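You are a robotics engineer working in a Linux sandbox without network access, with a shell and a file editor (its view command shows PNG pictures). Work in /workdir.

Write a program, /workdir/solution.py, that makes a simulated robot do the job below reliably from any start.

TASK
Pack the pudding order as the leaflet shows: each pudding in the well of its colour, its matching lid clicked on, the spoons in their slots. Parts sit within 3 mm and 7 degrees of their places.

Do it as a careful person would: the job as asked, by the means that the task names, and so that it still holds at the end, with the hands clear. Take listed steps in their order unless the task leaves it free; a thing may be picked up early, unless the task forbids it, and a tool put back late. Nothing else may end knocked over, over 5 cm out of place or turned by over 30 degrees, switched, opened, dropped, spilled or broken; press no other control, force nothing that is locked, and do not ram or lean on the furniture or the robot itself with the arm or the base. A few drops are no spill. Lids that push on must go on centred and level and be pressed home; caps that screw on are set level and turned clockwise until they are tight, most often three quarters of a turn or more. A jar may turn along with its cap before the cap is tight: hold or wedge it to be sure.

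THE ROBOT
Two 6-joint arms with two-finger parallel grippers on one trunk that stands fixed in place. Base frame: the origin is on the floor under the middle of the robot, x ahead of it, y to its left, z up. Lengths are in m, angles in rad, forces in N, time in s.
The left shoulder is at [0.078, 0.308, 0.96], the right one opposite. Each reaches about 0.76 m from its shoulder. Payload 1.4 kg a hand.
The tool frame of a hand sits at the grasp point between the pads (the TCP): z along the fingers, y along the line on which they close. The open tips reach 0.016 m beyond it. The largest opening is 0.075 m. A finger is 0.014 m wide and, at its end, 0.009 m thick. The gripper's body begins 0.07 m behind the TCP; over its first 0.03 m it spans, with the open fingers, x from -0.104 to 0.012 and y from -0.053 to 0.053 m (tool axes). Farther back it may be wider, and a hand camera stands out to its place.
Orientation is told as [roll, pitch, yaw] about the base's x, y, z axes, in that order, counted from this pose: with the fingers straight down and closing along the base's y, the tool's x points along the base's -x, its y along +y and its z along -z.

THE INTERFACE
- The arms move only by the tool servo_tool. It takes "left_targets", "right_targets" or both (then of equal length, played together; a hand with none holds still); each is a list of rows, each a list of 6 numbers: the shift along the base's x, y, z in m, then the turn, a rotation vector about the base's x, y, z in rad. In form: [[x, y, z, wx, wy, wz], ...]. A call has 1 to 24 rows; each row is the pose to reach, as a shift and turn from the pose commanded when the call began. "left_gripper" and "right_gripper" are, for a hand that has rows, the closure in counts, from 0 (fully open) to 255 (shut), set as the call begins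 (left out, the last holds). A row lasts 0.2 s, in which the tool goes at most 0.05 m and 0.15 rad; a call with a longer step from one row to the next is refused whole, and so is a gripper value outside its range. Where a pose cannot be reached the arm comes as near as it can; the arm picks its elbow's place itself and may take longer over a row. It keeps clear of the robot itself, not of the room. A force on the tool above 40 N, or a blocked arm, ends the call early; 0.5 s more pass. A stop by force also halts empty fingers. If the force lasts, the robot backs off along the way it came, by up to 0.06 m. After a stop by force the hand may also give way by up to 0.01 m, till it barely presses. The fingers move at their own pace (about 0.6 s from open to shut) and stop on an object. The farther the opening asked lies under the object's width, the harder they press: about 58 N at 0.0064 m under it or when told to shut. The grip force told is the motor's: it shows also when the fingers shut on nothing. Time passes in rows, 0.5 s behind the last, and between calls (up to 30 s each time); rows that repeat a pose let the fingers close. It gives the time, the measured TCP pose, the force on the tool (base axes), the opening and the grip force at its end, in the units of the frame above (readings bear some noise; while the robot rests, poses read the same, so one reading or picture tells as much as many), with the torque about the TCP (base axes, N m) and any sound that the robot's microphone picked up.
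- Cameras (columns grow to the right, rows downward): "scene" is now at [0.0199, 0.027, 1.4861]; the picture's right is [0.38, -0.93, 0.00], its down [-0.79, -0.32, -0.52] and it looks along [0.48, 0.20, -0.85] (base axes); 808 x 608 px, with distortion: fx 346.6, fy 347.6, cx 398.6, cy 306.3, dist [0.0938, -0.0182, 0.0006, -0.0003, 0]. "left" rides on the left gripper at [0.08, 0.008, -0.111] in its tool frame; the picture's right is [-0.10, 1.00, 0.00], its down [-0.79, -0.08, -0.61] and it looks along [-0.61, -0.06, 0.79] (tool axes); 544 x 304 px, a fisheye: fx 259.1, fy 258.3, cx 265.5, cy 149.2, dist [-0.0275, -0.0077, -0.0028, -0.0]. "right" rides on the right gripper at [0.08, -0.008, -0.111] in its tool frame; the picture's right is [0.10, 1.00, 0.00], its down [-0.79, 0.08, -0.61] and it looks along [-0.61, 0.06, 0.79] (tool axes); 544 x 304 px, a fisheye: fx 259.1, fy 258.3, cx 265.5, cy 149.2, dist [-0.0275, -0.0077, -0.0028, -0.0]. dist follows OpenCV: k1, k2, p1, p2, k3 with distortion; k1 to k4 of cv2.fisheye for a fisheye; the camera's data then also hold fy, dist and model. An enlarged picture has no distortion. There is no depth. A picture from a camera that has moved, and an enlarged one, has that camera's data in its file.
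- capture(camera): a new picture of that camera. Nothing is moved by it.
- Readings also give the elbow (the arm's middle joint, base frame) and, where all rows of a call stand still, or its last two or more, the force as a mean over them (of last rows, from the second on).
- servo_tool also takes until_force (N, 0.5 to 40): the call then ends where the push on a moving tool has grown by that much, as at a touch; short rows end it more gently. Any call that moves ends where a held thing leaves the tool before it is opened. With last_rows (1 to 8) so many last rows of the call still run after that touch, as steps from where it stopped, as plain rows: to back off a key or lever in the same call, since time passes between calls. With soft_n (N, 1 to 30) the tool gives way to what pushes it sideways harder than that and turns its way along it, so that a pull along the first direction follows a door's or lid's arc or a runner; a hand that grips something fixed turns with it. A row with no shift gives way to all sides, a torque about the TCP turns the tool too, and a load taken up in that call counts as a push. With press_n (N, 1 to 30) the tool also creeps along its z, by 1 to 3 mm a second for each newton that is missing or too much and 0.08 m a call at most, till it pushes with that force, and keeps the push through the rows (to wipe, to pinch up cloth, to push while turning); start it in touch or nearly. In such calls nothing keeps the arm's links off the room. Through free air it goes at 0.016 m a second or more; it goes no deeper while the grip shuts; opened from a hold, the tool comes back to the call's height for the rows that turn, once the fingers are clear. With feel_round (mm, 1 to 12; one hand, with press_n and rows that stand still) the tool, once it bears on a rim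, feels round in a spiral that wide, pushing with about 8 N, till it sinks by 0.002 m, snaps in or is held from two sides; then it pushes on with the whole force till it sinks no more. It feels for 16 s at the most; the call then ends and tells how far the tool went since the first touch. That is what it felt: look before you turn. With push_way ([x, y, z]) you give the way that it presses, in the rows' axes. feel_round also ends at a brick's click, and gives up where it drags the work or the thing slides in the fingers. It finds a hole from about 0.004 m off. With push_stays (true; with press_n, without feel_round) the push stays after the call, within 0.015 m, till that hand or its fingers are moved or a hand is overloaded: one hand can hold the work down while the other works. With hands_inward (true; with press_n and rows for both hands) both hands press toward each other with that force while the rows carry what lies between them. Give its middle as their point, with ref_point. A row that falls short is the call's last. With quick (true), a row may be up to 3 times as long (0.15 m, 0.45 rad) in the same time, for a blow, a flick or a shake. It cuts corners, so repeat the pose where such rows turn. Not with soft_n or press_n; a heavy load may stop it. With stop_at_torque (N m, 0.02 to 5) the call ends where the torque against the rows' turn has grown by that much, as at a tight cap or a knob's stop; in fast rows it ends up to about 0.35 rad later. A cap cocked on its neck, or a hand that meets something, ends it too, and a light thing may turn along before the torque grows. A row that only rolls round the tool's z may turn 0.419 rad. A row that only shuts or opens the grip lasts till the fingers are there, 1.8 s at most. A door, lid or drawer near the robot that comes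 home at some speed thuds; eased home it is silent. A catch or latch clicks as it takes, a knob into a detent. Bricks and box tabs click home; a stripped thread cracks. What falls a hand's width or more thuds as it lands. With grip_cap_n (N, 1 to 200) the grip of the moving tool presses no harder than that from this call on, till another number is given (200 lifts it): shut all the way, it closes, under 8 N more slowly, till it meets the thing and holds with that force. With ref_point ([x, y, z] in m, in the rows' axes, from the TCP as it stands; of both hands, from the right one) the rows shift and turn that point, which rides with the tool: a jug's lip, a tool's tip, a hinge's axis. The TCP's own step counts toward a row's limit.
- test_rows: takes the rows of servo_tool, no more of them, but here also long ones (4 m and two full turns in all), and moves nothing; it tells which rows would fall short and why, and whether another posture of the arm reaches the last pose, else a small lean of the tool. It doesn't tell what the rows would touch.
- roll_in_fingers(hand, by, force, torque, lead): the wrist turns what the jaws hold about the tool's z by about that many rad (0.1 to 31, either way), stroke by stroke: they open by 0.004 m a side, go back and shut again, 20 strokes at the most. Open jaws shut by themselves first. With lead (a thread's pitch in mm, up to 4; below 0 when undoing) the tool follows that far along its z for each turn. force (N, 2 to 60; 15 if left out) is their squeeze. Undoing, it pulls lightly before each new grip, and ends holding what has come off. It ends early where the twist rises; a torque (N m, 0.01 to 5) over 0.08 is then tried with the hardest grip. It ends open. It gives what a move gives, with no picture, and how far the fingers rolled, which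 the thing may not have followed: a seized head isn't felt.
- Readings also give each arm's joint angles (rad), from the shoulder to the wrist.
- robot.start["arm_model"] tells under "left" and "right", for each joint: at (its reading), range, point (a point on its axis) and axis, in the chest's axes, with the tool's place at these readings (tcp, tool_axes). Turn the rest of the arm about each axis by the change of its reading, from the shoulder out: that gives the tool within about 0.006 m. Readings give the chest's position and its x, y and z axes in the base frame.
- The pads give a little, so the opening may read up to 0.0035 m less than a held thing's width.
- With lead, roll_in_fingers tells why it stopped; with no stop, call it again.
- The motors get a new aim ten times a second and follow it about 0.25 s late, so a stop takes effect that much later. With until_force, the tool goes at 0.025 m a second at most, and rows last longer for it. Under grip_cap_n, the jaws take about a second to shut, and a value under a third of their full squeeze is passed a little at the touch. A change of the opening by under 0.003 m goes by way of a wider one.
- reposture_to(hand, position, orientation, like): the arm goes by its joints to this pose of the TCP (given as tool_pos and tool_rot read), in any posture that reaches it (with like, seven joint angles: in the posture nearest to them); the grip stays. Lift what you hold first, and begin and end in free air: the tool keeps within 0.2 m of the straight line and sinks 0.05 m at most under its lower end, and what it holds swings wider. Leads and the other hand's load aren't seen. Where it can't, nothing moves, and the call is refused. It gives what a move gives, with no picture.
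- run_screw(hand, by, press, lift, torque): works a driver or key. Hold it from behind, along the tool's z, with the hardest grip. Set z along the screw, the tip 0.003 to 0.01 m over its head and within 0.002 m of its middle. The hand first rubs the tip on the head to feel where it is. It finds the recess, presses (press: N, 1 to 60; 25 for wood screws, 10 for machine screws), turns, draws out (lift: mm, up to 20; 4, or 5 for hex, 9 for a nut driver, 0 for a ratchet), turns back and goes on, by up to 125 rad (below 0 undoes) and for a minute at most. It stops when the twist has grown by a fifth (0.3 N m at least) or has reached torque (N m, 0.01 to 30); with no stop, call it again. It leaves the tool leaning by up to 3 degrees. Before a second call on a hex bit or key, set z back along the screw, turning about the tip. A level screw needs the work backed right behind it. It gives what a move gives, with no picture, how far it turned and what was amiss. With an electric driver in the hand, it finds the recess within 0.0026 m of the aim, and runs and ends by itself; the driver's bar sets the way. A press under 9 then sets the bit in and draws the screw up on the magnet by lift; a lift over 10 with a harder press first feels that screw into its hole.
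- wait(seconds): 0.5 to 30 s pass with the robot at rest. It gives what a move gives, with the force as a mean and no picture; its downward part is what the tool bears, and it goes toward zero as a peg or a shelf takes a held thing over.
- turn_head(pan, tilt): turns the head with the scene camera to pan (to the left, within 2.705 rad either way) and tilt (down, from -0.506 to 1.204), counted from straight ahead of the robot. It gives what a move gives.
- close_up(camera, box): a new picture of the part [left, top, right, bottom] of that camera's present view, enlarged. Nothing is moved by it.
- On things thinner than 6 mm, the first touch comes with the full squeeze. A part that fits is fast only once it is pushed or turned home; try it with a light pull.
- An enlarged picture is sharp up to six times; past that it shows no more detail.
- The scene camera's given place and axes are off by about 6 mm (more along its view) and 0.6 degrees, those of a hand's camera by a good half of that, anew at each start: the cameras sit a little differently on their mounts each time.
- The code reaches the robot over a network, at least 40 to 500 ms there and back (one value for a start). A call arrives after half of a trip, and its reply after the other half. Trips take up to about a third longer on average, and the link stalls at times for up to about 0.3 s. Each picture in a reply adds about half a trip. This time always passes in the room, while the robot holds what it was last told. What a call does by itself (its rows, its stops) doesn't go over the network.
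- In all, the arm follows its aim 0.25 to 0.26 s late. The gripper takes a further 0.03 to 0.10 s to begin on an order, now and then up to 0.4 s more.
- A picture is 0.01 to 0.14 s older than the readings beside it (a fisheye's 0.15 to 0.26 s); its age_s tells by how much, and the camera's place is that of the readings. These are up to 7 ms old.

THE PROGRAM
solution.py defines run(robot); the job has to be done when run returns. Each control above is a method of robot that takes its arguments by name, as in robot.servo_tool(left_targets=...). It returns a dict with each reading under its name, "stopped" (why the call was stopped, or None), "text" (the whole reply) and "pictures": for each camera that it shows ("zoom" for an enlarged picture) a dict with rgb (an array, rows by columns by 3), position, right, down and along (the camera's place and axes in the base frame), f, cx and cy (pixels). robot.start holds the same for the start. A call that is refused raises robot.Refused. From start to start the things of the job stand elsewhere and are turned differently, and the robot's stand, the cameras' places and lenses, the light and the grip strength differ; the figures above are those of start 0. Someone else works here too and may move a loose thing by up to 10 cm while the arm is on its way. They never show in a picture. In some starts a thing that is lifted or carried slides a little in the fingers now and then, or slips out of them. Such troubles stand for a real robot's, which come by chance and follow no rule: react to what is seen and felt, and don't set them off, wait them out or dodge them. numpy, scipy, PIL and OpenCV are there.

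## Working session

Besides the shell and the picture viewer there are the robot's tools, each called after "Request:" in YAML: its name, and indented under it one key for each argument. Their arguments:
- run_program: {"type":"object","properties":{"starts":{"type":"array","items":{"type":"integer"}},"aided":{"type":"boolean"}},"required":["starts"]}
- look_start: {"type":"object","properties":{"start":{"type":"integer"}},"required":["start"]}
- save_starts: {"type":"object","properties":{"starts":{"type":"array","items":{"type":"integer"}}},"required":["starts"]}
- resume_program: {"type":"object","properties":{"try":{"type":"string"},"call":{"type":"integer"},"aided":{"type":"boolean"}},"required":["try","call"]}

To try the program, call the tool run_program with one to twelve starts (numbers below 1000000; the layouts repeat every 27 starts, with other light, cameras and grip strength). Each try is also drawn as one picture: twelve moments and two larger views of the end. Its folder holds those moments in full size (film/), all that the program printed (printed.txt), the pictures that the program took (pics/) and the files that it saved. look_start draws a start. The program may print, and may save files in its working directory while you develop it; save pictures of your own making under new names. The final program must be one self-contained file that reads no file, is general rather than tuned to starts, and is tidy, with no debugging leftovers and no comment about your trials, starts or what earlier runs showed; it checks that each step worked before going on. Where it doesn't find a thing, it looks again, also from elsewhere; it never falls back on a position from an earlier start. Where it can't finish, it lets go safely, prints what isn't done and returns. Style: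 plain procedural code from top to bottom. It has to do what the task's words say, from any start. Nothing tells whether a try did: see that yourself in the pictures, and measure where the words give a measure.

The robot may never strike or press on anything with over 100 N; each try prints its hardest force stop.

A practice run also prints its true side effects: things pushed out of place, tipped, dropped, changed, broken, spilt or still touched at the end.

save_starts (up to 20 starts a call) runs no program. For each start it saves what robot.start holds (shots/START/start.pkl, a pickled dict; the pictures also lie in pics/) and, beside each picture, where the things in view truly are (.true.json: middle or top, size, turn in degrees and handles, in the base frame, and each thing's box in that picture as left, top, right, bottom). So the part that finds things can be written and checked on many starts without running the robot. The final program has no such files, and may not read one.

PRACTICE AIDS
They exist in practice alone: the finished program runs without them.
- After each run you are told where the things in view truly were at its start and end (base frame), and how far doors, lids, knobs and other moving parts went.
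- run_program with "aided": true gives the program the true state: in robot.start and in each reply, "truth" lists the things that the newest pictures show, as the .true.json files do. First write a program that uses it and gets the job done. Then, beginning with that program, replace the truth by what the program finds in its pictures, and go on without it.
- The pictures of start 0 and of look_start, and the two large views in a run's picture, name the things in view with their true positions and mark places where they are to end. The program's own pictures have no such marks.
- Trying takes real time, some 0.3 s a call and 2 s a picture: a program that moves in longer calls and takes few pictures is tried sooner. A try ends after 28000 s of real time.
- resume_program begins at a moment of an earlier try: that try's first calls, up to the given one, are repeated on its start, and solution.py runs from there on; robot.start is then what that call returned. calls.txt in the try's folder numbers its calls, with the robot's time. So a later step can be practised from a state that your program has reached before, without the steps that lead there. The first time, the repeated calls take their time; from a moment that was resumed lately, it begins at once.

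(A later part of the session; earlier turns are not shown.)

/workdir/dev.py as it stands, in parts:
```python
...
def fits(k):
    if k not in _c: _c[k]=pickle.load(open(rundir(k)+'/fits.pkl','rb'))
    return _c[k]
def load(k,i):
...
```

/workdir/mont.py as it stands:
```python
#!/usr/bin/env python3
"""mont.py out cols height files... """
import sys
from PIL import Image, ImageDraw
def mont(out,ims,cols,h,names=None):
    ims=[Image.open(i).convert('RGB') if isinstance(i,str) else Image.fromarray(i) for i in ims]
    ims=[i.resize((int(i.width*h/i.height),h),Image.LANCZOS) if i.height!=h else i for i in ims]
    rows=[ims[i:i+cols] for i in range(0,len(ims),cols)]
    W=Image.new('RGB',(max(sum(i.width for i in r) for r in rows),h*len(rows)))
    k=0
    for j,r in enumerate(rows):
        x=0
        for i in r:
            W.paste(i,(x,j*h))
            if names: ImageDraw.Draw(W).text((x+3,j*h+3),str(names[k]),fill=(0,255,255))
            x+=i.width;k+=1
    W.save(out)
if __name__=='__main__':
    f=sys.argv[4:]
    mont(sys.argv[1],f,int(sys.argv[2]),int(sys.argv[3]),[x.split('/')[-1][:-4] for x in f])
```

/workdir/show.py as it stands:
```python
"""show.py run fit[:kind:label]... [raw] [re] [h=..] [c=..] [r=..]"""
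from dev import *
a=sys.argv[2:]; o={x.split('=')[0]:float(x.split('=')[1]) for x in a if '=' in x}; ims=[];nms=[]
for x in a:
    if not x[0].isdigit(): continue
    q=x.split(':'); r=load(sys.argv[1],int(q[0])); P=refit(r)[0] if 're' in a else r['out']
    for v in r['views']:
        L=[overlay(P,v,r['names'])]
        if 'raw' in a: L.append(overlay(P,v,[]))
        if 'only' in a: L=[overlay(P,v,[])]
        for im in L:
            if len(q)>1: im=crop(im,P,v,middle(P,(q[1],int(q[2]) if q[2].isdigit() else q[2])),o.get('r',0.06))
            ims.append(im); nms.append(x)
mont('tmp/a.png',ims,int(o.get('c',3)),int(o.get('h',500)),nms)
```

View /workdir/start0/pics/000_scene.png

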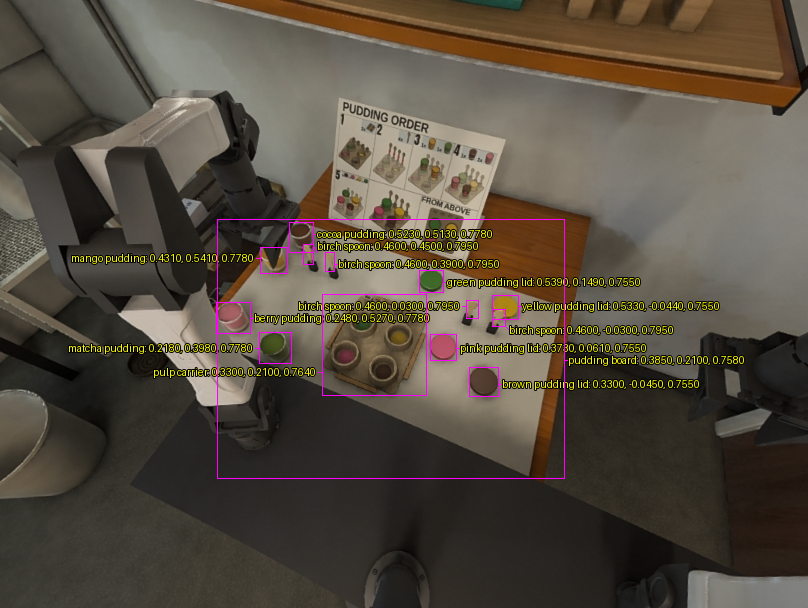

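```bash
cd /workdir && ls runs runs/011_start36 | head -60; cat reach.py; cat lg.sh seg.sh; ./lg.sh 011_start36 | cut -c1-260 | head -150
```

```text
runs:
003_start2
004_start2
005_start2
006_start0
007_start14
008_start0
009_start0
009_start7
010_start0
011_start31
011_start36

runs/011_start36:
calls.txt
film
film.png
fits.pkl
pics
printed.txt
say.txt
solution.py
world.pkl
from dev import *
FL=dict(green='matcha',yellow='mango',pink='berry',brown='cocoa')
def truth_things(T):
    sp=[t for t in T if 'spoon' in t['name']]; R=turn(UP*np.radians(sp[0]['yaw']+90)); c=np.mean([t['centre'] for t in sp],0)-R@[0.13,0,0]; c[2]=BOARD_Z
    P=carrier_poses(pose_of(c,R))
    for i in range(4): P['spoon',i]=P['stand',i]
    for t in T:
        n=t['name'].split()
        if n[-1]=='pudding': P['cup',n[0]]=pose_of([*t['centre'][:2],BOARD_Z])
        if n[-1]=='lid': P['lid',FL[n[0]]]=pose_of([*t['centre'][:2],BOARD_Z])
    return P
def truth_world(s):
    w=new_world(pickle.load(open(f'shots/{s}/start.pkl','rb')))
    w['poses'].update(truth_things(json.load(open(f'shots/{s}/pics/000_scene.true.json'))['things']))
    for n in named(w['poses'],*PARTS): w['holder'][n]=('stand',n[1]) if n[0]=='spoon' else None
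    return w
def d(p):
    if p['cost']==np.inf: return 'NONE'
    g=p['pick']['grasp']; R=g['tool']; t=round(np.degrees(np.arccos(-R[2,2])))
    return f"{p['pick']['arm'][0]}{t}{'E' if g['width']==0.022 else ''}{'s%d'%round(-R[0,3]*1000) if p['name'][0]=='cup' and R[0,3] else ''}:{p['cost']:.0f}"
def do(w,n,h,out):
    for k in range(2):
        p=plan_transfer(w,n,h); out.append(d(p))
        s=p['put']['site'] if p['cost']<np.inf else site_in(w['poses'],h)
        w['poses'][n],w['holder'][n]=s['pose'],s['holder']
        if s['holder']==h: break
        out[-1]+='>>'
if __name__=='__main__':
  for s in eval(sys.argv[1]):
    w=truth_world(s); out=[]; t=time.time(); sp=[('spoon',i) for i in range(4)]; sl=[('slot',i) for i in range(4)]
    while sp:
        a,b=next_spoon(w,sp,sl); out.append(f'{a[1]}>{b[1]}'); do(w,a,b,out); sp.remove(a); sl.remove(b)
    t1=time.time()-t
    for k,h in(('cup','well'),('lid','cup')):
        out.append('|')
        for f in WELLS:
            if (k,f) in w['poses'] and (h,f) in w['poses']: do(w,(k,f),(h,f),out)
    print(s,' '.join(out),round(t1),round(time.time()-t),flush=True)
#!/bin/bash
# lg.sh run pattern  : compact log
grep -vE "^\[[0-9 ]*\] +(servo|homed)" runs/$1*/say.txt | sed 's/np.float64//g; s/, /,/g'
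#!/bin/bash
# seg.sh rundir-prefix pattern n [width]
awk -v p="$2" '$0~p{f=1} f' runs/$1*/say.txt | sed 's/, /,/g; s/np.float64//g' | cut -c1-${4:-260} | head -$3
[6 7] SURVEY fit2 fits 35 carrier 0.97 s/sp0=0.96 s/sp1=0.97 s/sp2=0.97 s/sp3=0.97 unconfirmed [] new {'cup:mango': [613.8,71.3],'cup:berry': [449.9,130.1],'lid:matcha': [258.1,-272.5],'lid:mango': [492.7,-230.1],'lid:berry': [258.0,-398.7],'lid:cocoa': [373.8
[6 7] PICK spoon:0 r 50 0.003 spin 45.4 cost 0.1 stand:0 [651.6,2.9,748.0] real 29
[9 27] MOUNT fit37 right False [0.0,0.0,0.0] r/fi('r=0.32 r/fi('r=0.37
[10 27] LOOK fit38 r spoon:0 ok hand [6.8,-1.6,2.8] [-0.0,0.6,0.5] bias [6.8,-1.6,2.8] [-0.0,0.6,0.5]  target [0.2,0.0,0.6] [0.0,0.3,0.4] fix [0.92] r/sp0=0.74 r/sp1=0.93 r/cuman=0.85 r/cucoc=0.80 r/cumat=0.63
[12 30] LOOK fit39 r spoon:0 ok hand [0.5,-0.1,-0.8] [0.1,0.0,-0.1] bias [7.3,-1.7,2.0] [0.1,0.6,0.4]  target [0.1,-0.0,-0.4] [-0.1,-0.1,0.1] fix [0.86] r/sp0=0.90 r/sp1=0.87 r/cuman=0.89 r/cucoc=0.81 r/cumat=0.69
[17 39] PUT spoon:0 r 50 0.003 spin 45.6 cost 0.1 slot:2
[21 44] LOOK fit40 r slot:2 ok hand [1.5,1.8,2.6] [0.3,-0.4,0.8] bias [8.4,0.5,4.6] [0.3,0.2,1.2]  target [0.0,0.0,0.0] [0.0,0.0,0.0] inhand [4.2,-0.8,5.8] [-0.1,0.3,0.1] fix [0.79,0.96] r/sp1=1.00 r/liman=1.00 r/sp0=0.19 s/liman=0.79 s/sp0=0.73
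[30 55] LOOK fit41 r spoon:0 ok hand [1.2,-1.9,0.3] [0.0,0.0,0.1] bias [9.6,-1.4,4.9] [0.4,0.2,1.3]  target [0.3,0.1,0.9] [0.1,-0.2,0.3] fix [0.78,0.94] r/sp0=0.70 r/sp1=1.00 r/liman=0.87 s/sp0=0.59 s/liman=0.81
[30 55]  SEAT spoon:0 [0.1,-0.0,0.9] 0.2 True
[34 64] SURVEY fit42 fits 1 carrier 0.96 s/sp0=0.80 s/sp1=0.97 s/sp2=0.99 s/sp3=0.99 s/liman=1.00 s/liber=0.99 s/limat=0.93 s/licoc=0.89 s/cuman=0.81 s/cuber=0.71 s/cucoc=0.88 s/cumat=0.80 unconfirmed [] new {}
[34 64] PICK spoon:1 r 40 0.003 spin 45.2 cost 0.0 stand:1 [609.9,-40.1,748.1] real 112
[36 74] MOUNT fit43 right False [0.0,0.0,0.0] r/fi('r=0.45 r/fi('r=0.16
[37 74] LOOK fit44 r spoon:1 ok hand [-0.7,-0.6,1.0] [-0.1,0.1,-0.1] bias [7.7,-1.9,4.8] [0.3,0.5,0.9]  target [0.3,-0.2,0.1] [-0.3,-0.3,0.1] fix [0.95] r/sp1=0.90 r/cuman=0.92 r/cucoc=0.85
[39 77] LOOK fit45 r spoon:1 ok hand [0.1,0.7,-1.0] [0.0,0.0,0.0] bias [7.8,-1.1,3.8] [0.4,0.6,1.0]  target [0.1,-0.1,0.0] [-0.0,0.0,0.2] fix [0.92] r/sp1=0.87 r/cuman=0.88 r/cucoc=0.91
[44 86] PUT spoon:1 r 40 0.003 spin 45.6 cost 0.1 slot:3
[47 90] LOOK fit46 r slot:3 ok hand [1.9,0.8,2.1] [0.1,-0.4,0.3] bias [9.9,-0.1,6.1] [0.4,0.1,1.2]  target [0.0,0.0,0.0] [0.0,0.0,0.0] inhand [-1.7,-3.0,1.1] [0.2,-0.4,-0.2] fix [0.8,0.94] r/sp0=0.62 r/liman=0.93 r/sp1=0.42 s/sp0=0.67 s/liman=0.89 s/sp1=0.63
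[57 104] LOOK fit47 r spoon:1 ok hand [0.4,-1.9,-0.5] [-0.0,0.0,-0.3] bias [10.4,-2.0,5.6] [0.4,0.1,0.9]  target [0.3,0.5,1.1] [0.2,-0.0,-0.6] fix [0.83,0.96] r/sp0=0.69 r/sp1=0.68 r/liman=0.97 s/sp0=0.65 s/sp1=0.66
[57 104]  SEAT spoon:1 [0.3,0.4,1.1] 0.1 True
[61 112] SURVEY fit48 fits 1 carrier 0.96 s/sp0=0.77 s/sp1=0.84 s/sp2=0.97 s/sp3=0.99 s/liman=0.99 s/liber=0.99 s/limat=0.94 s/licoc=0.89 s/cuman=0.82 s/cuber=0.72 s/cucoc=0.91 s/cumat=0.80 unconfirmed [] new {}
[61 112] PICK spoon:2 r 10 0.003 spin 45.4 cost 0.1 stand:2 [358.1,-298.2,748.2] real 182
[63 120] MOUNT fit49 right True [1.4,-5.3,-5.7] r/fi('r=0.92 r/fi('r=0.92
[64 120] LOOK fit50 r spoon:2 ok hand [1.8,5.6,-1.9] [0.4,-0.2,0.1] bias [11.9,3.7,3.0] [1.0,0.1,0.6]  target [0.6,-0.4,0.1] [-0.3,-0.2,0.2] fix [0.79] r/sp2=0.62
[66 123] LOOK fit51 r spoon:2 ok hand [0.2,1.0,-0.5] [0.1,-0.0,-0.1] bias [12.1,4.7,2.4] [1.2,0.1,0.5]  target [0.0,-0.0,-0.7] [0.0,-0.2,0.5] fix [0.74] r/sp2=0.88
[70 130] PUT spoon:2 r 10 0.003 spin 45.6 cost 0.0 slot:1
[73 134] LOOK fit52 r slot:1 ok hand [-0.4,4.2,-2.8] [-0.3,-0.2,0.0] bias [9.4,6.3,-0.0] [0.6,0.5,0.6]  target [0.0,0.0,0.0] [0.0,0.0,0.0] inhand [1.4,-0.1,-4.5] [-0.0,0.3,-0.4] fix [0.98,0.97] r/sp0=0.82 r/cucoc=0.94 r/sp2=0.94 s/sp0=0.52 s/sp1=0.72 s/liman=0
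[83 148] LOOK fit53 r spoon:2 ok hand [-1.0,0.9,-0.7] [-0.1,0.2,-0.0] bias [8.5,7.2,-0.7] [0.5,0.6,0.6]  target [0.7,0.4,0.8] [-1.4,-1.9,0.3] fix [0.83,0.96] r/sp0=0.89 r/sp2=0.74 s/sp0=0.52 s/sp1=0.71 s/sp2=0.49 s/liman=0.88
[83 148]  SEAT spoon:2 [-0.8,1.6,0.7] 2.4 True
[87 156] SURVEY fit54 fits 1 carrier 0.97 s/sp0=0.76 s/sp1=0.83 s/sp2=0.76 s/sp3=0.99 s/liman=0.98 s/liber=0.99 s/limat=0.93 s/licoc=0.89 s/cuman=0.82 s/cuber=0.70 s/cucoc=0.92 s/cumat=0.81 unconfirmed [] new {}
[87 156] PICK spoon:3 r 10 0.003 spin 45.9 cost 0.1 stand:3 [315.7,-341.4,748.2] real 247
[90 164] LOOK fit55 r spoon:3 ok hand [2.1,1.6,-0.9] [0.4,-0.0,-0.1] bias [12.9,4.6,1.2] [1.0,-0.1,0.3]  target [0.3,-0.2,-0.0] [-0.1,0.0,-0.2] fix [0.82] r/sp3=0.93
[94 172] PUT spoon:3 r 10 0.003 spin 45.6 cost 0.0 slot:0
[97 176] LOOK fit56 r slot:0 ok hand [-0.8,3.9,-2.7] [-0.4,-0.2,-0.1] bias [8.4,5.9,-1.1] [0.4,0.5,0.4]  target [0.0,0.0,0.0] [0.0,0.0,0.0] inhand [0.7,-0.4,-2.5] [0.1,0.6,-0.5] fix [0.99,0.96] r/sp2=0.84 r/cucoc=0.89 r/sp3=0.91 s/sp0=0.56 s/sp1=0.78 s/sp2=0.5
[106 188] LOOK fit57 r spoon:3 ok hand [-0.6,1.1,-0.2] [0.0,0.1,0.1] bias [7.9,7.1,-1.2] [0.5,0.6,0.5]  target [0.9,0.0,-0.3] [-2.1,-2.1,0.9] fix [0.84,0.93] r/sp2=0.94 r/sp3=0.86 s/sp0=0.61 s/sp1=0.74 s/sp2=0.48 s/sp3=0.68 s/liman=0.94
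[106 188]  SEAT spoon:3 [-0.8,1.7,-0.4] 3.0 True
[110 197] SURVEY fit58 fits 1 carrier 0.96 s/sp0=0.80 s/sp1=0.83 s/sp2=0.73 s/sp3=0.95 s/liman=0.98 s/liber=0.99 s/limat=0.93 s/licoc=0.89 s/cuman=0.82 s/cuber=0.71 s/cucoc=0.91 s/cumat=0.80 unconfirmed [] new {}
[110 197] PICK cup:matcha l 22 0.053 spin -7.7 cost 0.0 None [606.5,226.2,748.0] real 312
[112 205] MOUNT fit59 left True [-3.4,3.7,-4.5] l/fi('l=0.76 l/fi('l=1.00
[113 205] LOOK fit60 l cup:matcha ok hand [6.4,8.6,2.3] [-0.5,-0.9,1.7] bias [6.4,8.6,2.3] [-0.5,-0.9,1.7]  target [0.6,-0.3,0.0] [0.0,-0.0,-0.0] fix [0.0] l/cuman=0.91 l/cumat=0.79
[115 209] LOOK fit61 l cup:matcha ok hand [-0.1,0.0,-0.3] [-0.0,0.1,0.0] bias [6.5,8.5,1.9] [-0.6,-0.7,1.7]  target [0.1,-0.0,0.0] [0.0,-0.0,-0.0] fix [0.0] l/cumat=0.80
[119 216] PUT cup:matcha l 22 0.053 spin -43.6 cost 0.0 well:matcha
[121 220] LOOK fit62 l well:matcha ok hand [-0.4,-0.6,-3.8] [0.4,-0.1,0.3] bias [6.8,5.8,-1.8] [-0.5,-0.4,2.0]  target [0.0,0.0,0.0] [0.0,0.0,0.0] inhand [-1.5,0.4,-1.8] [-0.4,-0.2,0.2] fix [0.91] l/sp0=0.38 l/sp1=0.40 l/liman=0.88 l/cucoc=0.98 l/cumat=0.87
[128 230] LOOK fit63 l cup:matcha ok hand [1.5,0.1,-1.3] [0.2,-0.1,0.2] bias [8.4,5.8,-3.0] [-0.3,-0.5,2.2]  target [-0.5,1.0,0.5] [0.6,0.4,-0.0] fix [0.62] l/sp2=0.88 l/sp3=0.54 l/cumat=0.67
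[128 230]  SEAT cup:matcha [-0.3,0.7,0.5] 0.7 True
[132 238] SURVEY fit64 fits 1 carrier 0.92 s/sp0=0.77 s/sp1=0.83 s/sp2=0.69 s/sp3=0.91 s/liman=0.98 s/liber=0.99 s/limat=0.93 s/licoc=0.89 s/cuman=0.84 s/cuber=0.70 s/cucoc=0.91 s/cumat=0.78 unconfirmed [] new {}
[132 238] PICK cup:mango l 32 0.053 spin -22.7 cost 0.0 None [613.5,68.6,747.9] real 382
[135 247] LOOK fit65 l cup:mango ok hand [-0.3,1.3,2.1] [-0.2,0.2,0.1] bias [7.1,8.8,1.1] [-0.8,-0.4,2.0]  target [0.2,-0.3,0.0] [-0.0,-0.0,-0.0] fix [0.92] l/cuman=0.92 l/cucoc=0.86
[138 254] PUT cup:mango l 32 0.053 spin -53.5 cost 0.0 well:mango
[141 259] LOOK fit66 l well:mango ok hand [-1.0,-0.3,-3.1] [0.4,-0.1,-0.0] bias [6.6,5.4,-2.7] [-0.4,-0.2,1.9]  target [0.0,0.0,0.0] [0.0,0.0,0.0] inhand [-0.8,0.0,-1.2] [0.2,0.3,-0.1] fix [0.83] l/sp0=0.31 l/sp2=0.78 l/liman=0.89 l/limat=0.86 l/cumat=0.95 l/c
[148 270] LOOK fit67 l cup:mango ok hand [-0.4,0.4,0.4] [0.1,0.2,0.0] bias [6.2,5.8,-2.3] [-0.4,0.1,1.9]  target [0.4,-1.4,0.3] [-0.1,0.1,-0.0] fix [0.65] l/sp0=0.24 l/sp1=0.81 l/liman=0.88 l/cuman=0.87
[148 270]  SEAT cup:mango [0.4,-1.4,0.3] 0.1 True
[152 277] SURVEY fit68 fits 1 carrier 0.85 s/sp0=0.76 s/sp1=0.82 s/sp2=0.73 s/sp3=0.91 s/liman=0.99 s/liber=0.99 s/limat=0.92 s/licoc=0.90 s/cuman=0.74 s/cuber=0.71 s/cucoc=0.91 s/cumat=0.80 unconfirmed [] new {}
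[152 277] PICK cup:cocoa r 42 0.053 spin 19.6 cost 0.1 None [680.1,-79.0,747.9] real 438
[155 286] LOOK fit69 r cup:cocoa ok hand [-0.4,0.2,-1.1] [-0.1,0.1,0.0] bias [8.0,3.8,-0.5] [0.2,0.8,1.0]  target [0.4,-0.2,0.0] [0.0,-0.0,0.0] fix [0.0] r/cucoc=0.86
[159 294] PUT cup:cocoa r 42 0.053 spin 42.6 cost 0.0 well:cocoa
[162 298] RAISE the right arm does not get there
[163 300]   wait 64.7 52.1 None
[163 300] PUT cup:cocoa r 42 0.053 spin 19.6 cost 0.1 None
[165 302] LOOK fit70 r None ok hand [-0.5,0.5,-0.8] [0.0,0.1,0.0] bias [7.2,4.1,-1.4] [0.3,0.8,1.0]  inhand [-2.9,0.3,-4.8] [-0.3,-5.1,0.3] fix [0.84] r/cucoc=0.48
[167 305] LOOK fit71 r None ok hand [-0.6,0.5,0.2] [0.0,0.1,0.0] bias [6.6,4.7,-1.2] [0.3,0.9,1.0]  inhand [-2.2,0.3,-5.7] [-0.2,-5.0,0.2] fix [0.84] r/cucoc=0.52
[169 306] LOOK fit72 r None ok hand [1.4,1.3,1.9] [0.1,0.0,-0.1] bias [7.9,5.9,0.6] [0.4,1.0,0.9]  inhand [0.4,0.1,-0.4] [-0.2,-0.0,0.2] fix [0.88] r/cucoc=0.54
[178 318] LOOK fit73 r None ok hand [-1.1,-0.4,-2.3] [-0.1,-0.0,0.0] bias [6.8,5.5,-1.6] [0.4,1.0,1.0]  inhand [0.1,-0.4,-0.2] [-0.1,-0.1,0.1] fix [1.0] r/cucoc=0.48
[180 319] LOOK fit74 r None ok hand [0.1,-0.1,0.2] [0.0,0.0,0.0] bias [6.9,5.4,-1.4] [0.4,1.0,1.0]  inhand [0.0,-0.4,-0.1] [0.0,-0.0,-0.0] fix [1.0] r/cucoc=0.48
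[182 321] LOOK fit75 r None ok hand [-0.1,-0.1,-0.0] [0.0,0.0,0.0] bias [6.8,5.4,-1.4] [0.4,1.0,1.0]  inhand [0.0,-0.3,-0.2] [-0.3,-0.1,0.2] fix [1.0] r/cucoc=0.51
[191 333] SETBACK {'cup:cocoa': 1}
[195 340] SURVEY fit76 fits 1 carrier 0.84 s/sp0=0.76 s/sp1=0.82 s/sp2=0.70 s/sp3=0.92 s/liman=0.99 s/liber=0.98 s/limat=0.93 s/licoc=0.90 s/cuman=0.74 s/cuber=0.71 s/cucoc=0.91 s/cumat=0.79 unconfirmed [] new {}
[195 340] PICK cup:cocoa r 42 0.053 spin 19.6 cost 0.0 None [677.7,-80.4,747.9] real 532
[198 349] LOOK fit77 r cup:cocoa ok hand [1.5,-1.1,1.1] [-0.1,-0.2,-0.1] bias [8.8,4.3,-0.1] [0.3,0.8,1.0]  target [0.8,1.2,-0.0] [0.0,0.0,0.0] fix [0.75] r/cucoc=0.89
[202 356] PUT cup:cocoa r 42 0.053 spin 42.6 cost 0.0 well:cocoa
[205 361] RAISE the right arm does not get there
[206 363]   wait 64.7 52.1 None
[206 363] PUT cup:cocoa r 42 0.053 spin 19.6 cost 0.0 None
[208 365] LOOK fit78 r None ok hand [-1.9,0.6,-1.1] [0.0,0.1,0.1] bias [6.6,4.8,-1.3] [0.3,0.8,1.0]  inhand [-0.8,-0.1,-3.4] [-0.1,-1.8,0.1] fix [0.83] r/cucoc=0.58
[213 373] SETBACK {'cup:cocoa': 2}
[216 378] SURVEY fit79 fits 1 carrier 0.84 s/sp0=0.73 s/sp1=0.85 s/sp2=0.67 s/sp3=0.93 s/liman=0.98 s/liber=0.98 s/limat=0.93 s/licoc=0.89 s/cuman=0.77 s/cuber=0.70 s/cucoc=0.90 s/cumat=0.81 unconfirmed [] new {}
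[216 378] PICK cup:cocoa r 42 0.053 spin 19.7 cost 0.1 None [679.4,-78.1,747.9] real 584
[219 387] LOOK fit80 r cup:cocoa ok hand [0.2,-0.3,0.7] [-0.1,-0.0,0.0] bias [7.1,4.6,-0.3] [0.2,0.8,1.0]  target [-0.6,1.1,-0.0] [0.0,0.0,0.0] fix [0.0] r/cucoc=0.86
[223 395] PUT cup:cocoa r 42 0.053 spin 42.6 cost 0.0 well:cocoa
[226 399] RAISE the right arm does not get there
[227 401]   wait 64.7 52.1 None
[227 401] PUT cup:cocoa r 42 0.053 spin 19.7 cost 0.1 None
[229 403] LOOK fit81 r None ok hand [-0.8,0.8,-0.7] [0.0,0.1,0.0] bias [6.0,5.2,-1.3] [0.3,0.9,1.0]  inhand [-2.0,0.2,-4.5] [-0.2,-4.9,0.2] fix [0.83] r/cucoc=0.49
[231 405] LOOK fit82 r None ok hand [0.0,0.2,0.2] [0.0,0.1,0.0] bias [6.1,5.4,-1.0] [0.3,0.9,1.0]  inhand [-1.2,-0.1,-5.6] [-0.1,-4.8,0.1] fix [0.84] r/cucoc=0.49
[233 407] LOOK fit83 r None ok hand [0.3,0.7,-0.2] [0.0,0.0,-0.0] bias [6.4,6.2,-1.2] [0.3,0.9,1.0]  inhand [-1.4,0.1,-5.3] [-0.2,-4.8,0.2] fix [0.85] r/cucoc=0.52
[235 408] LOOK fit84 r None ok hand [0.7,-0.2,0.3] [0.0,-0.0,-0.0] bias [7.0,5.9,-1.0] [0.3,0.9,1.0]  inhand [0.3,-0.1,-0.4] [-0.1,-0.0,0.1] fix [0.86] r/cucoc=0.49
[237 410] LOOK fit85 r None ok hand [-0.5,-0.0,-0.9] [-0.0,0.0,0.0] bias [6.5,5.9,-1.9] [0.3,1.0,1.0]  inhand [0.3,0.0,-0.3] [-0.1,0.0,0.1] fix [0.86] r/cucoc=0.49
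[239 412] LOOK fit86 r None ok hand [0.5,0.2,0.8] [0.0,0.0,-0.0] bias [7.0,6.1,-1.1] [0.4,1.0,1.0]  inhand [0.3,0.0,-0.4] [-0.1,-0.1,0.1] fix [0.91] r/cucoc=0.51
[248 425] SETBACK {'cup:cocoa': 3}
[252 432] SURVEY fit87 fits 1 carrier 0.84 s/sp0=0.73 s/sp1=0.84 s/sp2=0.69 s/sp3=0.92 s/liman=0.98 s/liber=0.98 s/limat=0.93 s/licoc=0.89 s/cuman=0.78 s/cuber=0.71 s/cucoc=0.91 s/cumat=0.82 unconfirmed [] new {}
[252 432] PICK cup:berry l 12 0.053 spin -23.7 cost 0.0 None [450.3,128.5,748.0] real 661
[254 440] LOOK fit88 l cup:berry ok hand [0.3,-0.0,2.9] [-0.3,-0.2,0.0] bias [6.7,6.8,1.3] [-0.4,-0.8,1.9]  target [-0.3,0.0,-0.0] [0.0,0.0,-0.0] fix [0.0] l/cuber=0.76
[257 446] PUT cup:berry l 12 0.053 spin -43.4 cost 0.0 well:berry
[259 450] LOOK fit89 l well:berry ok hand [-0.1,-1.2,-1.7] [0.4,-0.0,0.3] bias [7.0,4.8,-1.2] [-0.1,-0.7,2.2]  target [0.0,0.0,0.0] [0.0,0.0,0.0] inhand [-0.2,-0.1,0.1] [0.1,-0.0,-0.0] fix [0.79] l/sp2=0.88 l/sp3=0.69 l/cuman=0.97 l/cuber=0.72
[266 460] LOOK fit90 l cup:berry ok hand [0.0,-1.0,-0.9] [0.1,0.1,-0.2] bias [7.0,3.8,-2.1] [0.1,-0.6,2.0]  target [0.3,-0.2,0.7] [0.8,0.4,-0.0] fix [0.49] l/cuber=0.69 l/cumat=0.81
[266 460]  SEAT cup:berry [0.5,-0.6,0.7] 0.9 True
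[270 467] SURVEY fit91 fits 1 carrier 0.78 s/sp0=0.73 s/sp1=0.85 s/sp2=0.71 s/sp3=0.95 s/liman=0.98 s/liber=0.98 s/limat=0.93 s/licoc=0.89 s/cuman=0.79 s/cuber=0.68 s/cucoc=0.91 s/cumat=0.82 unconfirmed [] new {}
[270 467] PICK lid:matcha r 0 0.06 spin 52.7 cost 0.1 None [256.5,-273.5,747.9] real 710
[274 476] LOOK fit93 r lid:matcha FAIL hand [-1.1,-1.2,4.5] [0.7,-0.5,0.0] bias [9.4,2.8,2.4] [0.7,0.3,0.4]  target [0.1,0.1,-0.0] [-0.0,0.0,0.0] fix [0.0] r/limat=0.50
[274 476] RAISE it is not where it was seen
[274 476] SETBACK {'cup:cocoa': 3,'lid:matcha': 1}
[278 484] SURVEY fit94 fits 1 carrier 0.77 s/sp0=0.77 s/sp1=0.85 s/sp2=0.69 s/sp3=0.95 s/liman=0.98 s/liber=0.98 s/limat=0.93 s/licoc=0.89 s/cuman=0.78 s/cuber=0.69 s/cucoc=0.91 s/cumat=0.82 unconfirmed [] new {}
[278 484] PICK lid:matcha r 0 0.06 spin 52.7 cost 0.1 None [256.5,-273.5,747.9] real 737
[282 493] LOOK fit96 r lid:matcha FAIL hand [-0.2,-1.2,5.3] [0.2,-0.4,0.4] bias [9.4,2.8,2.4] [0.7,0.3,0.4]  target [0.9,-0.4,-0.0] [-0.0,0.0,0.0] fix [0.49] r/limat=0.52
[282 493] RAISE it is not where it was seen
[282 493] SETBACK {'cup:cocoa': 3,'lid:matcha': 2}
[286 502] SURVEY fit97 fits 1 carrier 0.77 s/sp0=0.73 s/sp1=0.83 s/sp2=0.70 s/sp3=0.93 s/liman=0.99 s/liber=0.98 s/limat=0.93 s/licoc=0.89 s/cuman=0.77 s/cuber=0.69 s/cucoc=0.91 s/cumat=0.82 unconfirmed [] new {}
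[286 502] PICK lid:matcha r 0 0.06 spin 52.7 cost 0.1 None [256.5,-273.5,747.9] real 767
[290 511] LOOK fit99 r lid:matcha FAIL hand [0.8,-0.9,5.3] [0.0,-0.5,0.7] bias [9.4,2.8,2.4] [0.7,0.3,0.4]  target [2.3,-0.1,0.0] [-0.0,-0.0,0.0] fix [0.25] r/limat=0.53
[290 511] RAISE it is not where it was seen
[290 511] SETBACK {'cup:cocoa': 3,'lid:matcha': 3}
[294 520] SURVEY fit100 fits 1 carrier 0.78 s/sp0=0.75 s/sp1=0.83 s/sp2=0.71 s/sp3=0.93 s/liman=0.98 s/liber=0.98 s/limat=0.93 s/licoc=0.89 s/cuman=0.78 s/cuber=0.71 s/cucoc=0.91 s/cumat=0.83 unconfirmed [] new {}
[294 520] PICK lid:mango r 10 0.06 spin 8.9 cost 0.0 None [491.3,-232.0,747.6] real 798
[296 526] LOOK fit101 r lid:mango ok hand [0.3,-0.1,0.9] [-0.0,-0.3,-0.0] bias [9.9,4.1,1.7] [0.8,0.6,0.6]  target [-0.3,0.1,-0.0] [0.0,0.0,0.0] fix [0.0] r/liman=0.87
[300 534] PUT lid:mango r 10 0.06 spin -32.0 cost 0.2 cup:mango
[302 538] LOOK fit102 r cup:mango ok hand [3.1,0.4,-1.5] [0.5,-0.4,0.1] bias [11.1,4.0,1.1] [1.5,1.2,0.7]  target [-0.1,-0.6,0.3] [-0.0,0.9,0.0] inhand [-1.5,0.4,-1.4] [0.0,-0.9,-0.0] fix [0.55] r/sp0=0.62 r/cuman=0.66 r/cumat=0.82 r/liman=0.85
[309 548] LOOK fit103 r lid:mango ok hand [-0.7,-1.3,-0.8] [0.3,-0.2,-0.0] bias [10.5,2.6,0.4] [1.9,1.1,0.6]  target [0.5,0.7,-3.1] [-0.4,1.2,0.1] fix [0.59] r/sp0=0.86 r/sp1=0.97 r/liman=0.79 r/cuman=0.57
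[309 548] RAISE it is not seen to sit right
[309 548]  SEAT lid:mango [2.4,0.1,-3.0] 1.4 False
[309 548] SETBACK {'cup:cocoa': 3,'lid:matcha': 3,'lid:mango': 1}
[312 553] SURVEY fit104 fits 1 carrier 0.77 s/sp0=0.75 s/sp1=0.83 s/sp2=0.73 s/sp3=0.95 s/liman=0.87 s/liber=0.98 s/limat=0.93 s/licoc=0.89 s/cuman=0.74 s/cuber=0.71 s/cucoc=0.91 s/cumat=0.81 unconfirmed [] new {}
[312 553] PICK lid:mango l 18 0.06 spin -53.7 cost 0.0 cup:mango [378.9,-129.2,803.0] real 862
[315 561] LOOK fit105 l lid:mango ok hand [1.9,-0.5,-2.2] [0.1,-0.3,-0.0] bias [9.0,3.7,-3.7] [-0.2,-0.7,2.0]  target [-0.3,-0.7,0.1] [-0.9,1.0,0.0] fix [0.49] l/sp0=0.57 l/sp1=0.81 l/liman=0.82 l/cuman=0.31
[319 569] PUT lid:mango l 18 0.06 spin -54.1 cost 0.0 cup:mango
[321 571] LOOK fit106 l cup:mango ok hand [0.9,-2.5,-1.5] [0.2,0.0,-0.2] bias [9.9,1.2,-5.2] [0.1,-0.7,1.7]  target [-0.2,-0.5,2.5] [-0.3,0.2,0.0] inhand [-1.1,-0.2,-1.1] [-0.2,-0.2,0.1] fix [0.52] l/cuman=0.32 l/liman=0.82
[328 580] LOOK fit107 l lid:mango ok hand [0.6,1.4,-1.5] [0.1,-0.1,0.1] bias [10.4,2.5,-6.7] [0.2,-0.8,1.9]  target [-0.5,0.6,0.6] [-0.9,-0.2,-0.0] fix [0.54] l/sp0=0.51 l/sp1=0.39 l/liman=0.14 l/cuman=0.63
[328 580] RAISE it is not seen to sit right
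[328 580]  SEAT lid:mango [-0.0,-1.9,0.1] 2.0 False
[328 580] SETBACK {'cup:cocoa': 3,'lid:matcha': 3,'lid:mango': 2}
[332 587] SURVEY fit108 fits 11 carrier 0.75 s/sp0=0.73 s/sp1=0.71 s/sp2=0.71 s/sp3=0.95 s/liman=0.24 s/liber=0.99 s/limat=0.93 s/licoc=0.90 s/cuman=0.47 s/cuber=0.70 s/cucoc=0.90 s/cumat=0.78 unconfirmed ['lid:mango','cup:mango'] new {}
[332 587] PICK lid:mango l 18 0.06 spin -54.1 cost 0.0 cup:mango [377.1,-128.9,805.9] real 920
[336 597] LOOK fit120 l lid:mango ok hand [0.4,2.1,0.3] [-0.9,0.3,0.1] bias [10.8,4.7,-6.3] [-0.7,-0.4,2.0]  target [0.2,0.4,-0.2] [-0.2,0.2,-0.0] fix [0.68] l/sp0=0.68 l/sp1=0.52 l/liman=0.16 l/cuman=0.74
[341 607] RAISE the fingers did not close on it
[341 607] SETBACK {'cup:cocoa': 3,'lid:matcha': 3,'lid:mango': 3}
[345 613] SURVEY fit121 fits 11 carrier 0.71 s/sp0=0.70 s/sp1=0.79 s/sp2=0.73 s/sp3=0.97 s/liman=0.30 s/liber=0.99 s/limat=0.93 s/licoc=0.89 s/cuman=0.46 s/cuber=0.73 s/cucoc=0.91 s/cumat=0.79 unconfirmed ['lid:mango','cup:mango'] new {}
[345 613] PICK lid:berry r 10 0.06 spin -56.9 cost 0.0 None [256.2,-399.4,747.9] real 950
[347 620] LOOK fit132 r lid:berry ok hand [-1.0,1.8,-0.6] [-0.3,-0.5,0.0] bias [13.0,2.1,2.1] [1.4,-0.6,0.6]  target [0.1,-1.1,-0.0] [0.0,0.0,-0.0] fix [0.0] r/liber=0.87
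[350 626] PUT lid:berry r 10 0.06 spin 12.9 cost 0.0 cup:berry
[352 631] LOOK fit133 r cup:berry ok hand [3.8,0.2,-3.6] [0.2,-0.6,-0.4] bias [10.5,4.1,-2.8] [0.8,0.9,0.3]  target [0.1,-0.6,-1.4] [-0.0,1.0,0.1] inhand [-0.9,-0.0,-1.5] [0.2,0.2,-0.0] fix [0.47] r/cuber=0.59 r/cumat=0.84 r/liber=0.93
[359 640] LOOK fit135 r lid:berry FAIL hand [-1.2,-2.1,0.0] [0.6,-1.1,-1.3] bias [10.4,4.0,-2.8] [0.8,0.9,0.2]  target [1.4,-0.4,-2.1] [-1.0,-0.3,-0.0] fix [0.32] r/liber=0.79 r/cuber=0.28 r/cumat=0.34
[359 640] RAISE it is not seen to sit right
[359 640]  SEAT lid:berry [0.0,0.0,0.0] 2.4 False
[359 640] SETBACK {'cup:cocoa': 3,'lid:matcha': 3,'lid:mango': 3,'lid:berry': 1}
[362 646] SURVEY fit136 fits 11 carrier 0.74 s/sp0=0.72 s/sp1=0.78 s/sp2=0.71 s/sp3=0.96 s/liman=0.29 s/liber=0.83 s/limat=0.93 s/licoc=0.90 s/cuman=0.44 s/cuber=0.45 s/cucoc=0.89 s/cumat=0.80 unconfirmed ['lid:mango','cup:mango','cup:berry'] new {}
[362 646] END real 994 cpu 88
```

```bash
cd /workdir && export OMP_NUM_THREADS=1 OPENBLAS_NUM_THREADS=1 && python3 show.py 11.36 93:lid:matcha 101:lid:mango 132:lid:berry 102:cup:mango 103:cup:mango 135:cup:berry only c=3 h=560 r=0.055
```

```text
(no output)
```

View /workdir/tmp/a.png

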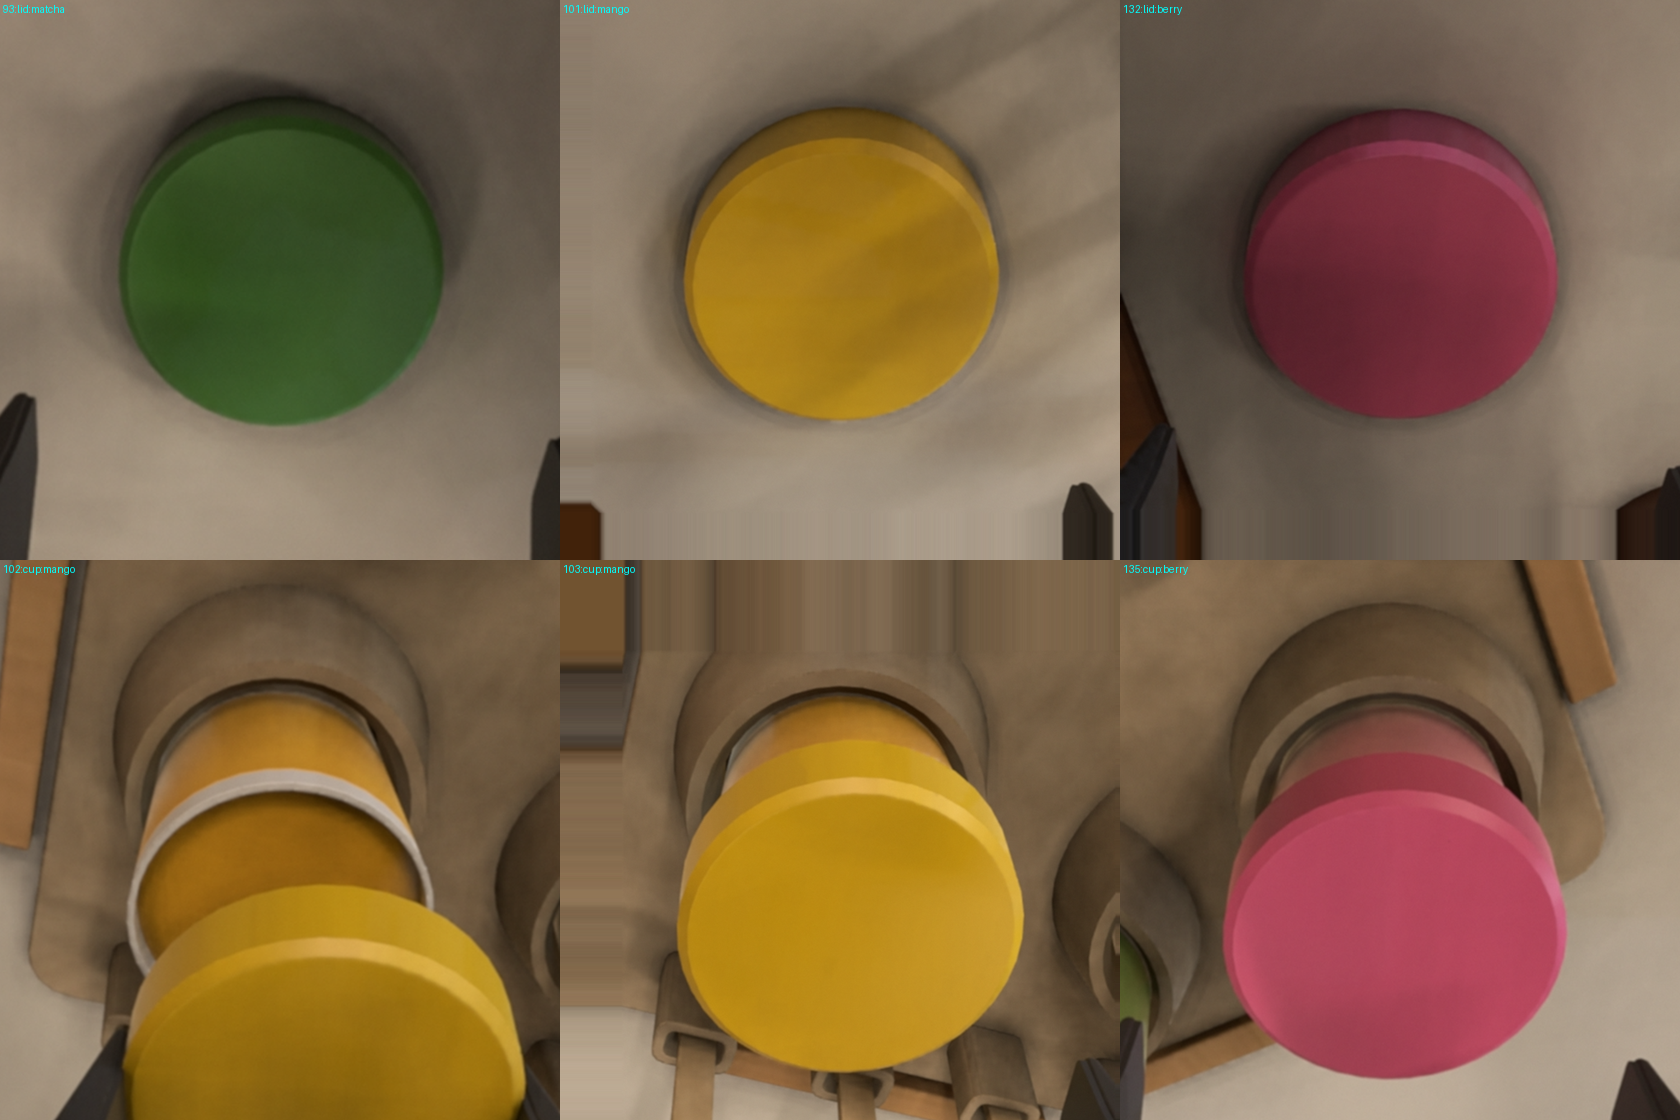

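```bash
cd /workdir && cp -r src old/src_v2 && cat tmp/t3.py; python3 - <<'E'
from dev import *
for k in ['8','9.0','9.7','10','11.31','11.36']:
    F=fits(k); n=0; kinds={}
    for i,r in enumerate(F):
        cams=tuple(v['camera'][1][0] for v in r['views']); t='look' if any(x[0]=='hand' for x in r['movers'][0]['names']) else 'other'
        kinds[(t,cams)]=kinds.get((t,cams),0)+1
    print(k,len(F),kinds,[ (round(v['f']),) for v in F[-1]['views']])
r=load('11.36',102); print(r['views'][0]['rgb'].shape,r['views'][0]['f'])
r=load('11.36',104); print(r['views'][0]['rgb'].shape,r['views'][0]['f'])
E
```

```text
import sys; sys.path.insert(0,'.')
from dev import *
w=new_world(pickle.load(open('shots/0/start.pkl','rb')))
az=np.radians(75)
for r,z,t in ((.19,.04,0),(.2,.03,.15),(.2,.06,.15),(.2,.03,.05)):
    T=pose_of(ARM_BASE['left']+turn(UP*az)@[r,0,z],tool_axes(az,t))[None]; print(r,z,t,np.round(arm_posture('left',T)['joints'][0],2))
tot={}
F=fits('10')
for i,q in enumerate(F):
    if q['views'][0]['camera'][1]=='scene' or not named(q['names'],'lid'): continue
    r=load('10',i); 
    if i>168 and i%3: continue
    P,s=refit(r); v=r['views'][0]
    for n in named(r['names'],'lid'):
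        e=visible_edges(P,v,n)
        if len(e)<100 or backing(s,v['camera'][1],[n])<0.4: continue
        m=nearest_edges(P,v,n,e,3); good={tuple(q) for q,o in zip(m['points'],m['offsets']) if abs(o)<1.3}
        on=P[n][2,3]>0.79; line={}
        for row in e:
            z=row[0,2]; k='top' if z>0.0139 else 'foot' if z<1e-6 else ('shoulder_far' if row[2,2]>0.5 else 'shoulder_near') if abs(z-0.0125)<1e-6 else 'side'
            line.setdefault(k,[]).append(tuple(row[0]) in good)
        print(i,n[1],'up' if on else 'board',round(backing(s,v['camera'][1],[n]),2),{k:f"{np.mean(x):.1f}/{len(x)}" for k,x in line.items()})
8 67 {('other', ('s',)): 40, ('other', ('s', 's')): 1, ('other', ('l',)): 1, ('look', ('l',)): 12, ('look', ('l', 's')): 13} [(636,), (3075,)]
9.0 58 {('other', ('s',)): 40, ('other', ('s', 's')): 1, ('other', ('l',)): 1, ('look', ('l',)): 8, ('other', ('r',)): 1, ('look', ('r',)): 7} [(773,)]
9.7 39 {('other', ('s',)): 35, ('other', ('s', 's')): 1, ('other', ('l',)): 1, ('look', ('l',)): 2} [(388,)]
10 481 {('other', ('s',)): 368, ('other', ('s', 's')): 20, ('other', ('l',)): 1, ('look', ('l',)): 59, ('look', ('l', 's')): 9, ('other', ('r',)): 1, ('look', ('r',)): 23} [(1013,)]
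11.31 125 {('other', ('s',)): 35, ('other', ('s', 's')): 18, ('other', ('l',)): 2, ('look', ('l',)): 22, ('look', ('l', 's')): 5, ('other', ('r',)): 1, ('look', ('r',)): 37, ('look', ('r', 's')): 5} [(979,), (1081,)]
11.36 147 {('other', ('s',)): 66, ('other', ('s', 's')): 18, ('other', ('r',)): 3, ('look', ('r',)): 36, ('look', ('r', 's')): 8, ('other', ('l',)): 1, ('look', ('l',)): 15} [(1009,)]
(544, 544, 3) 706.5
(609, 808, 3) 764.0
```

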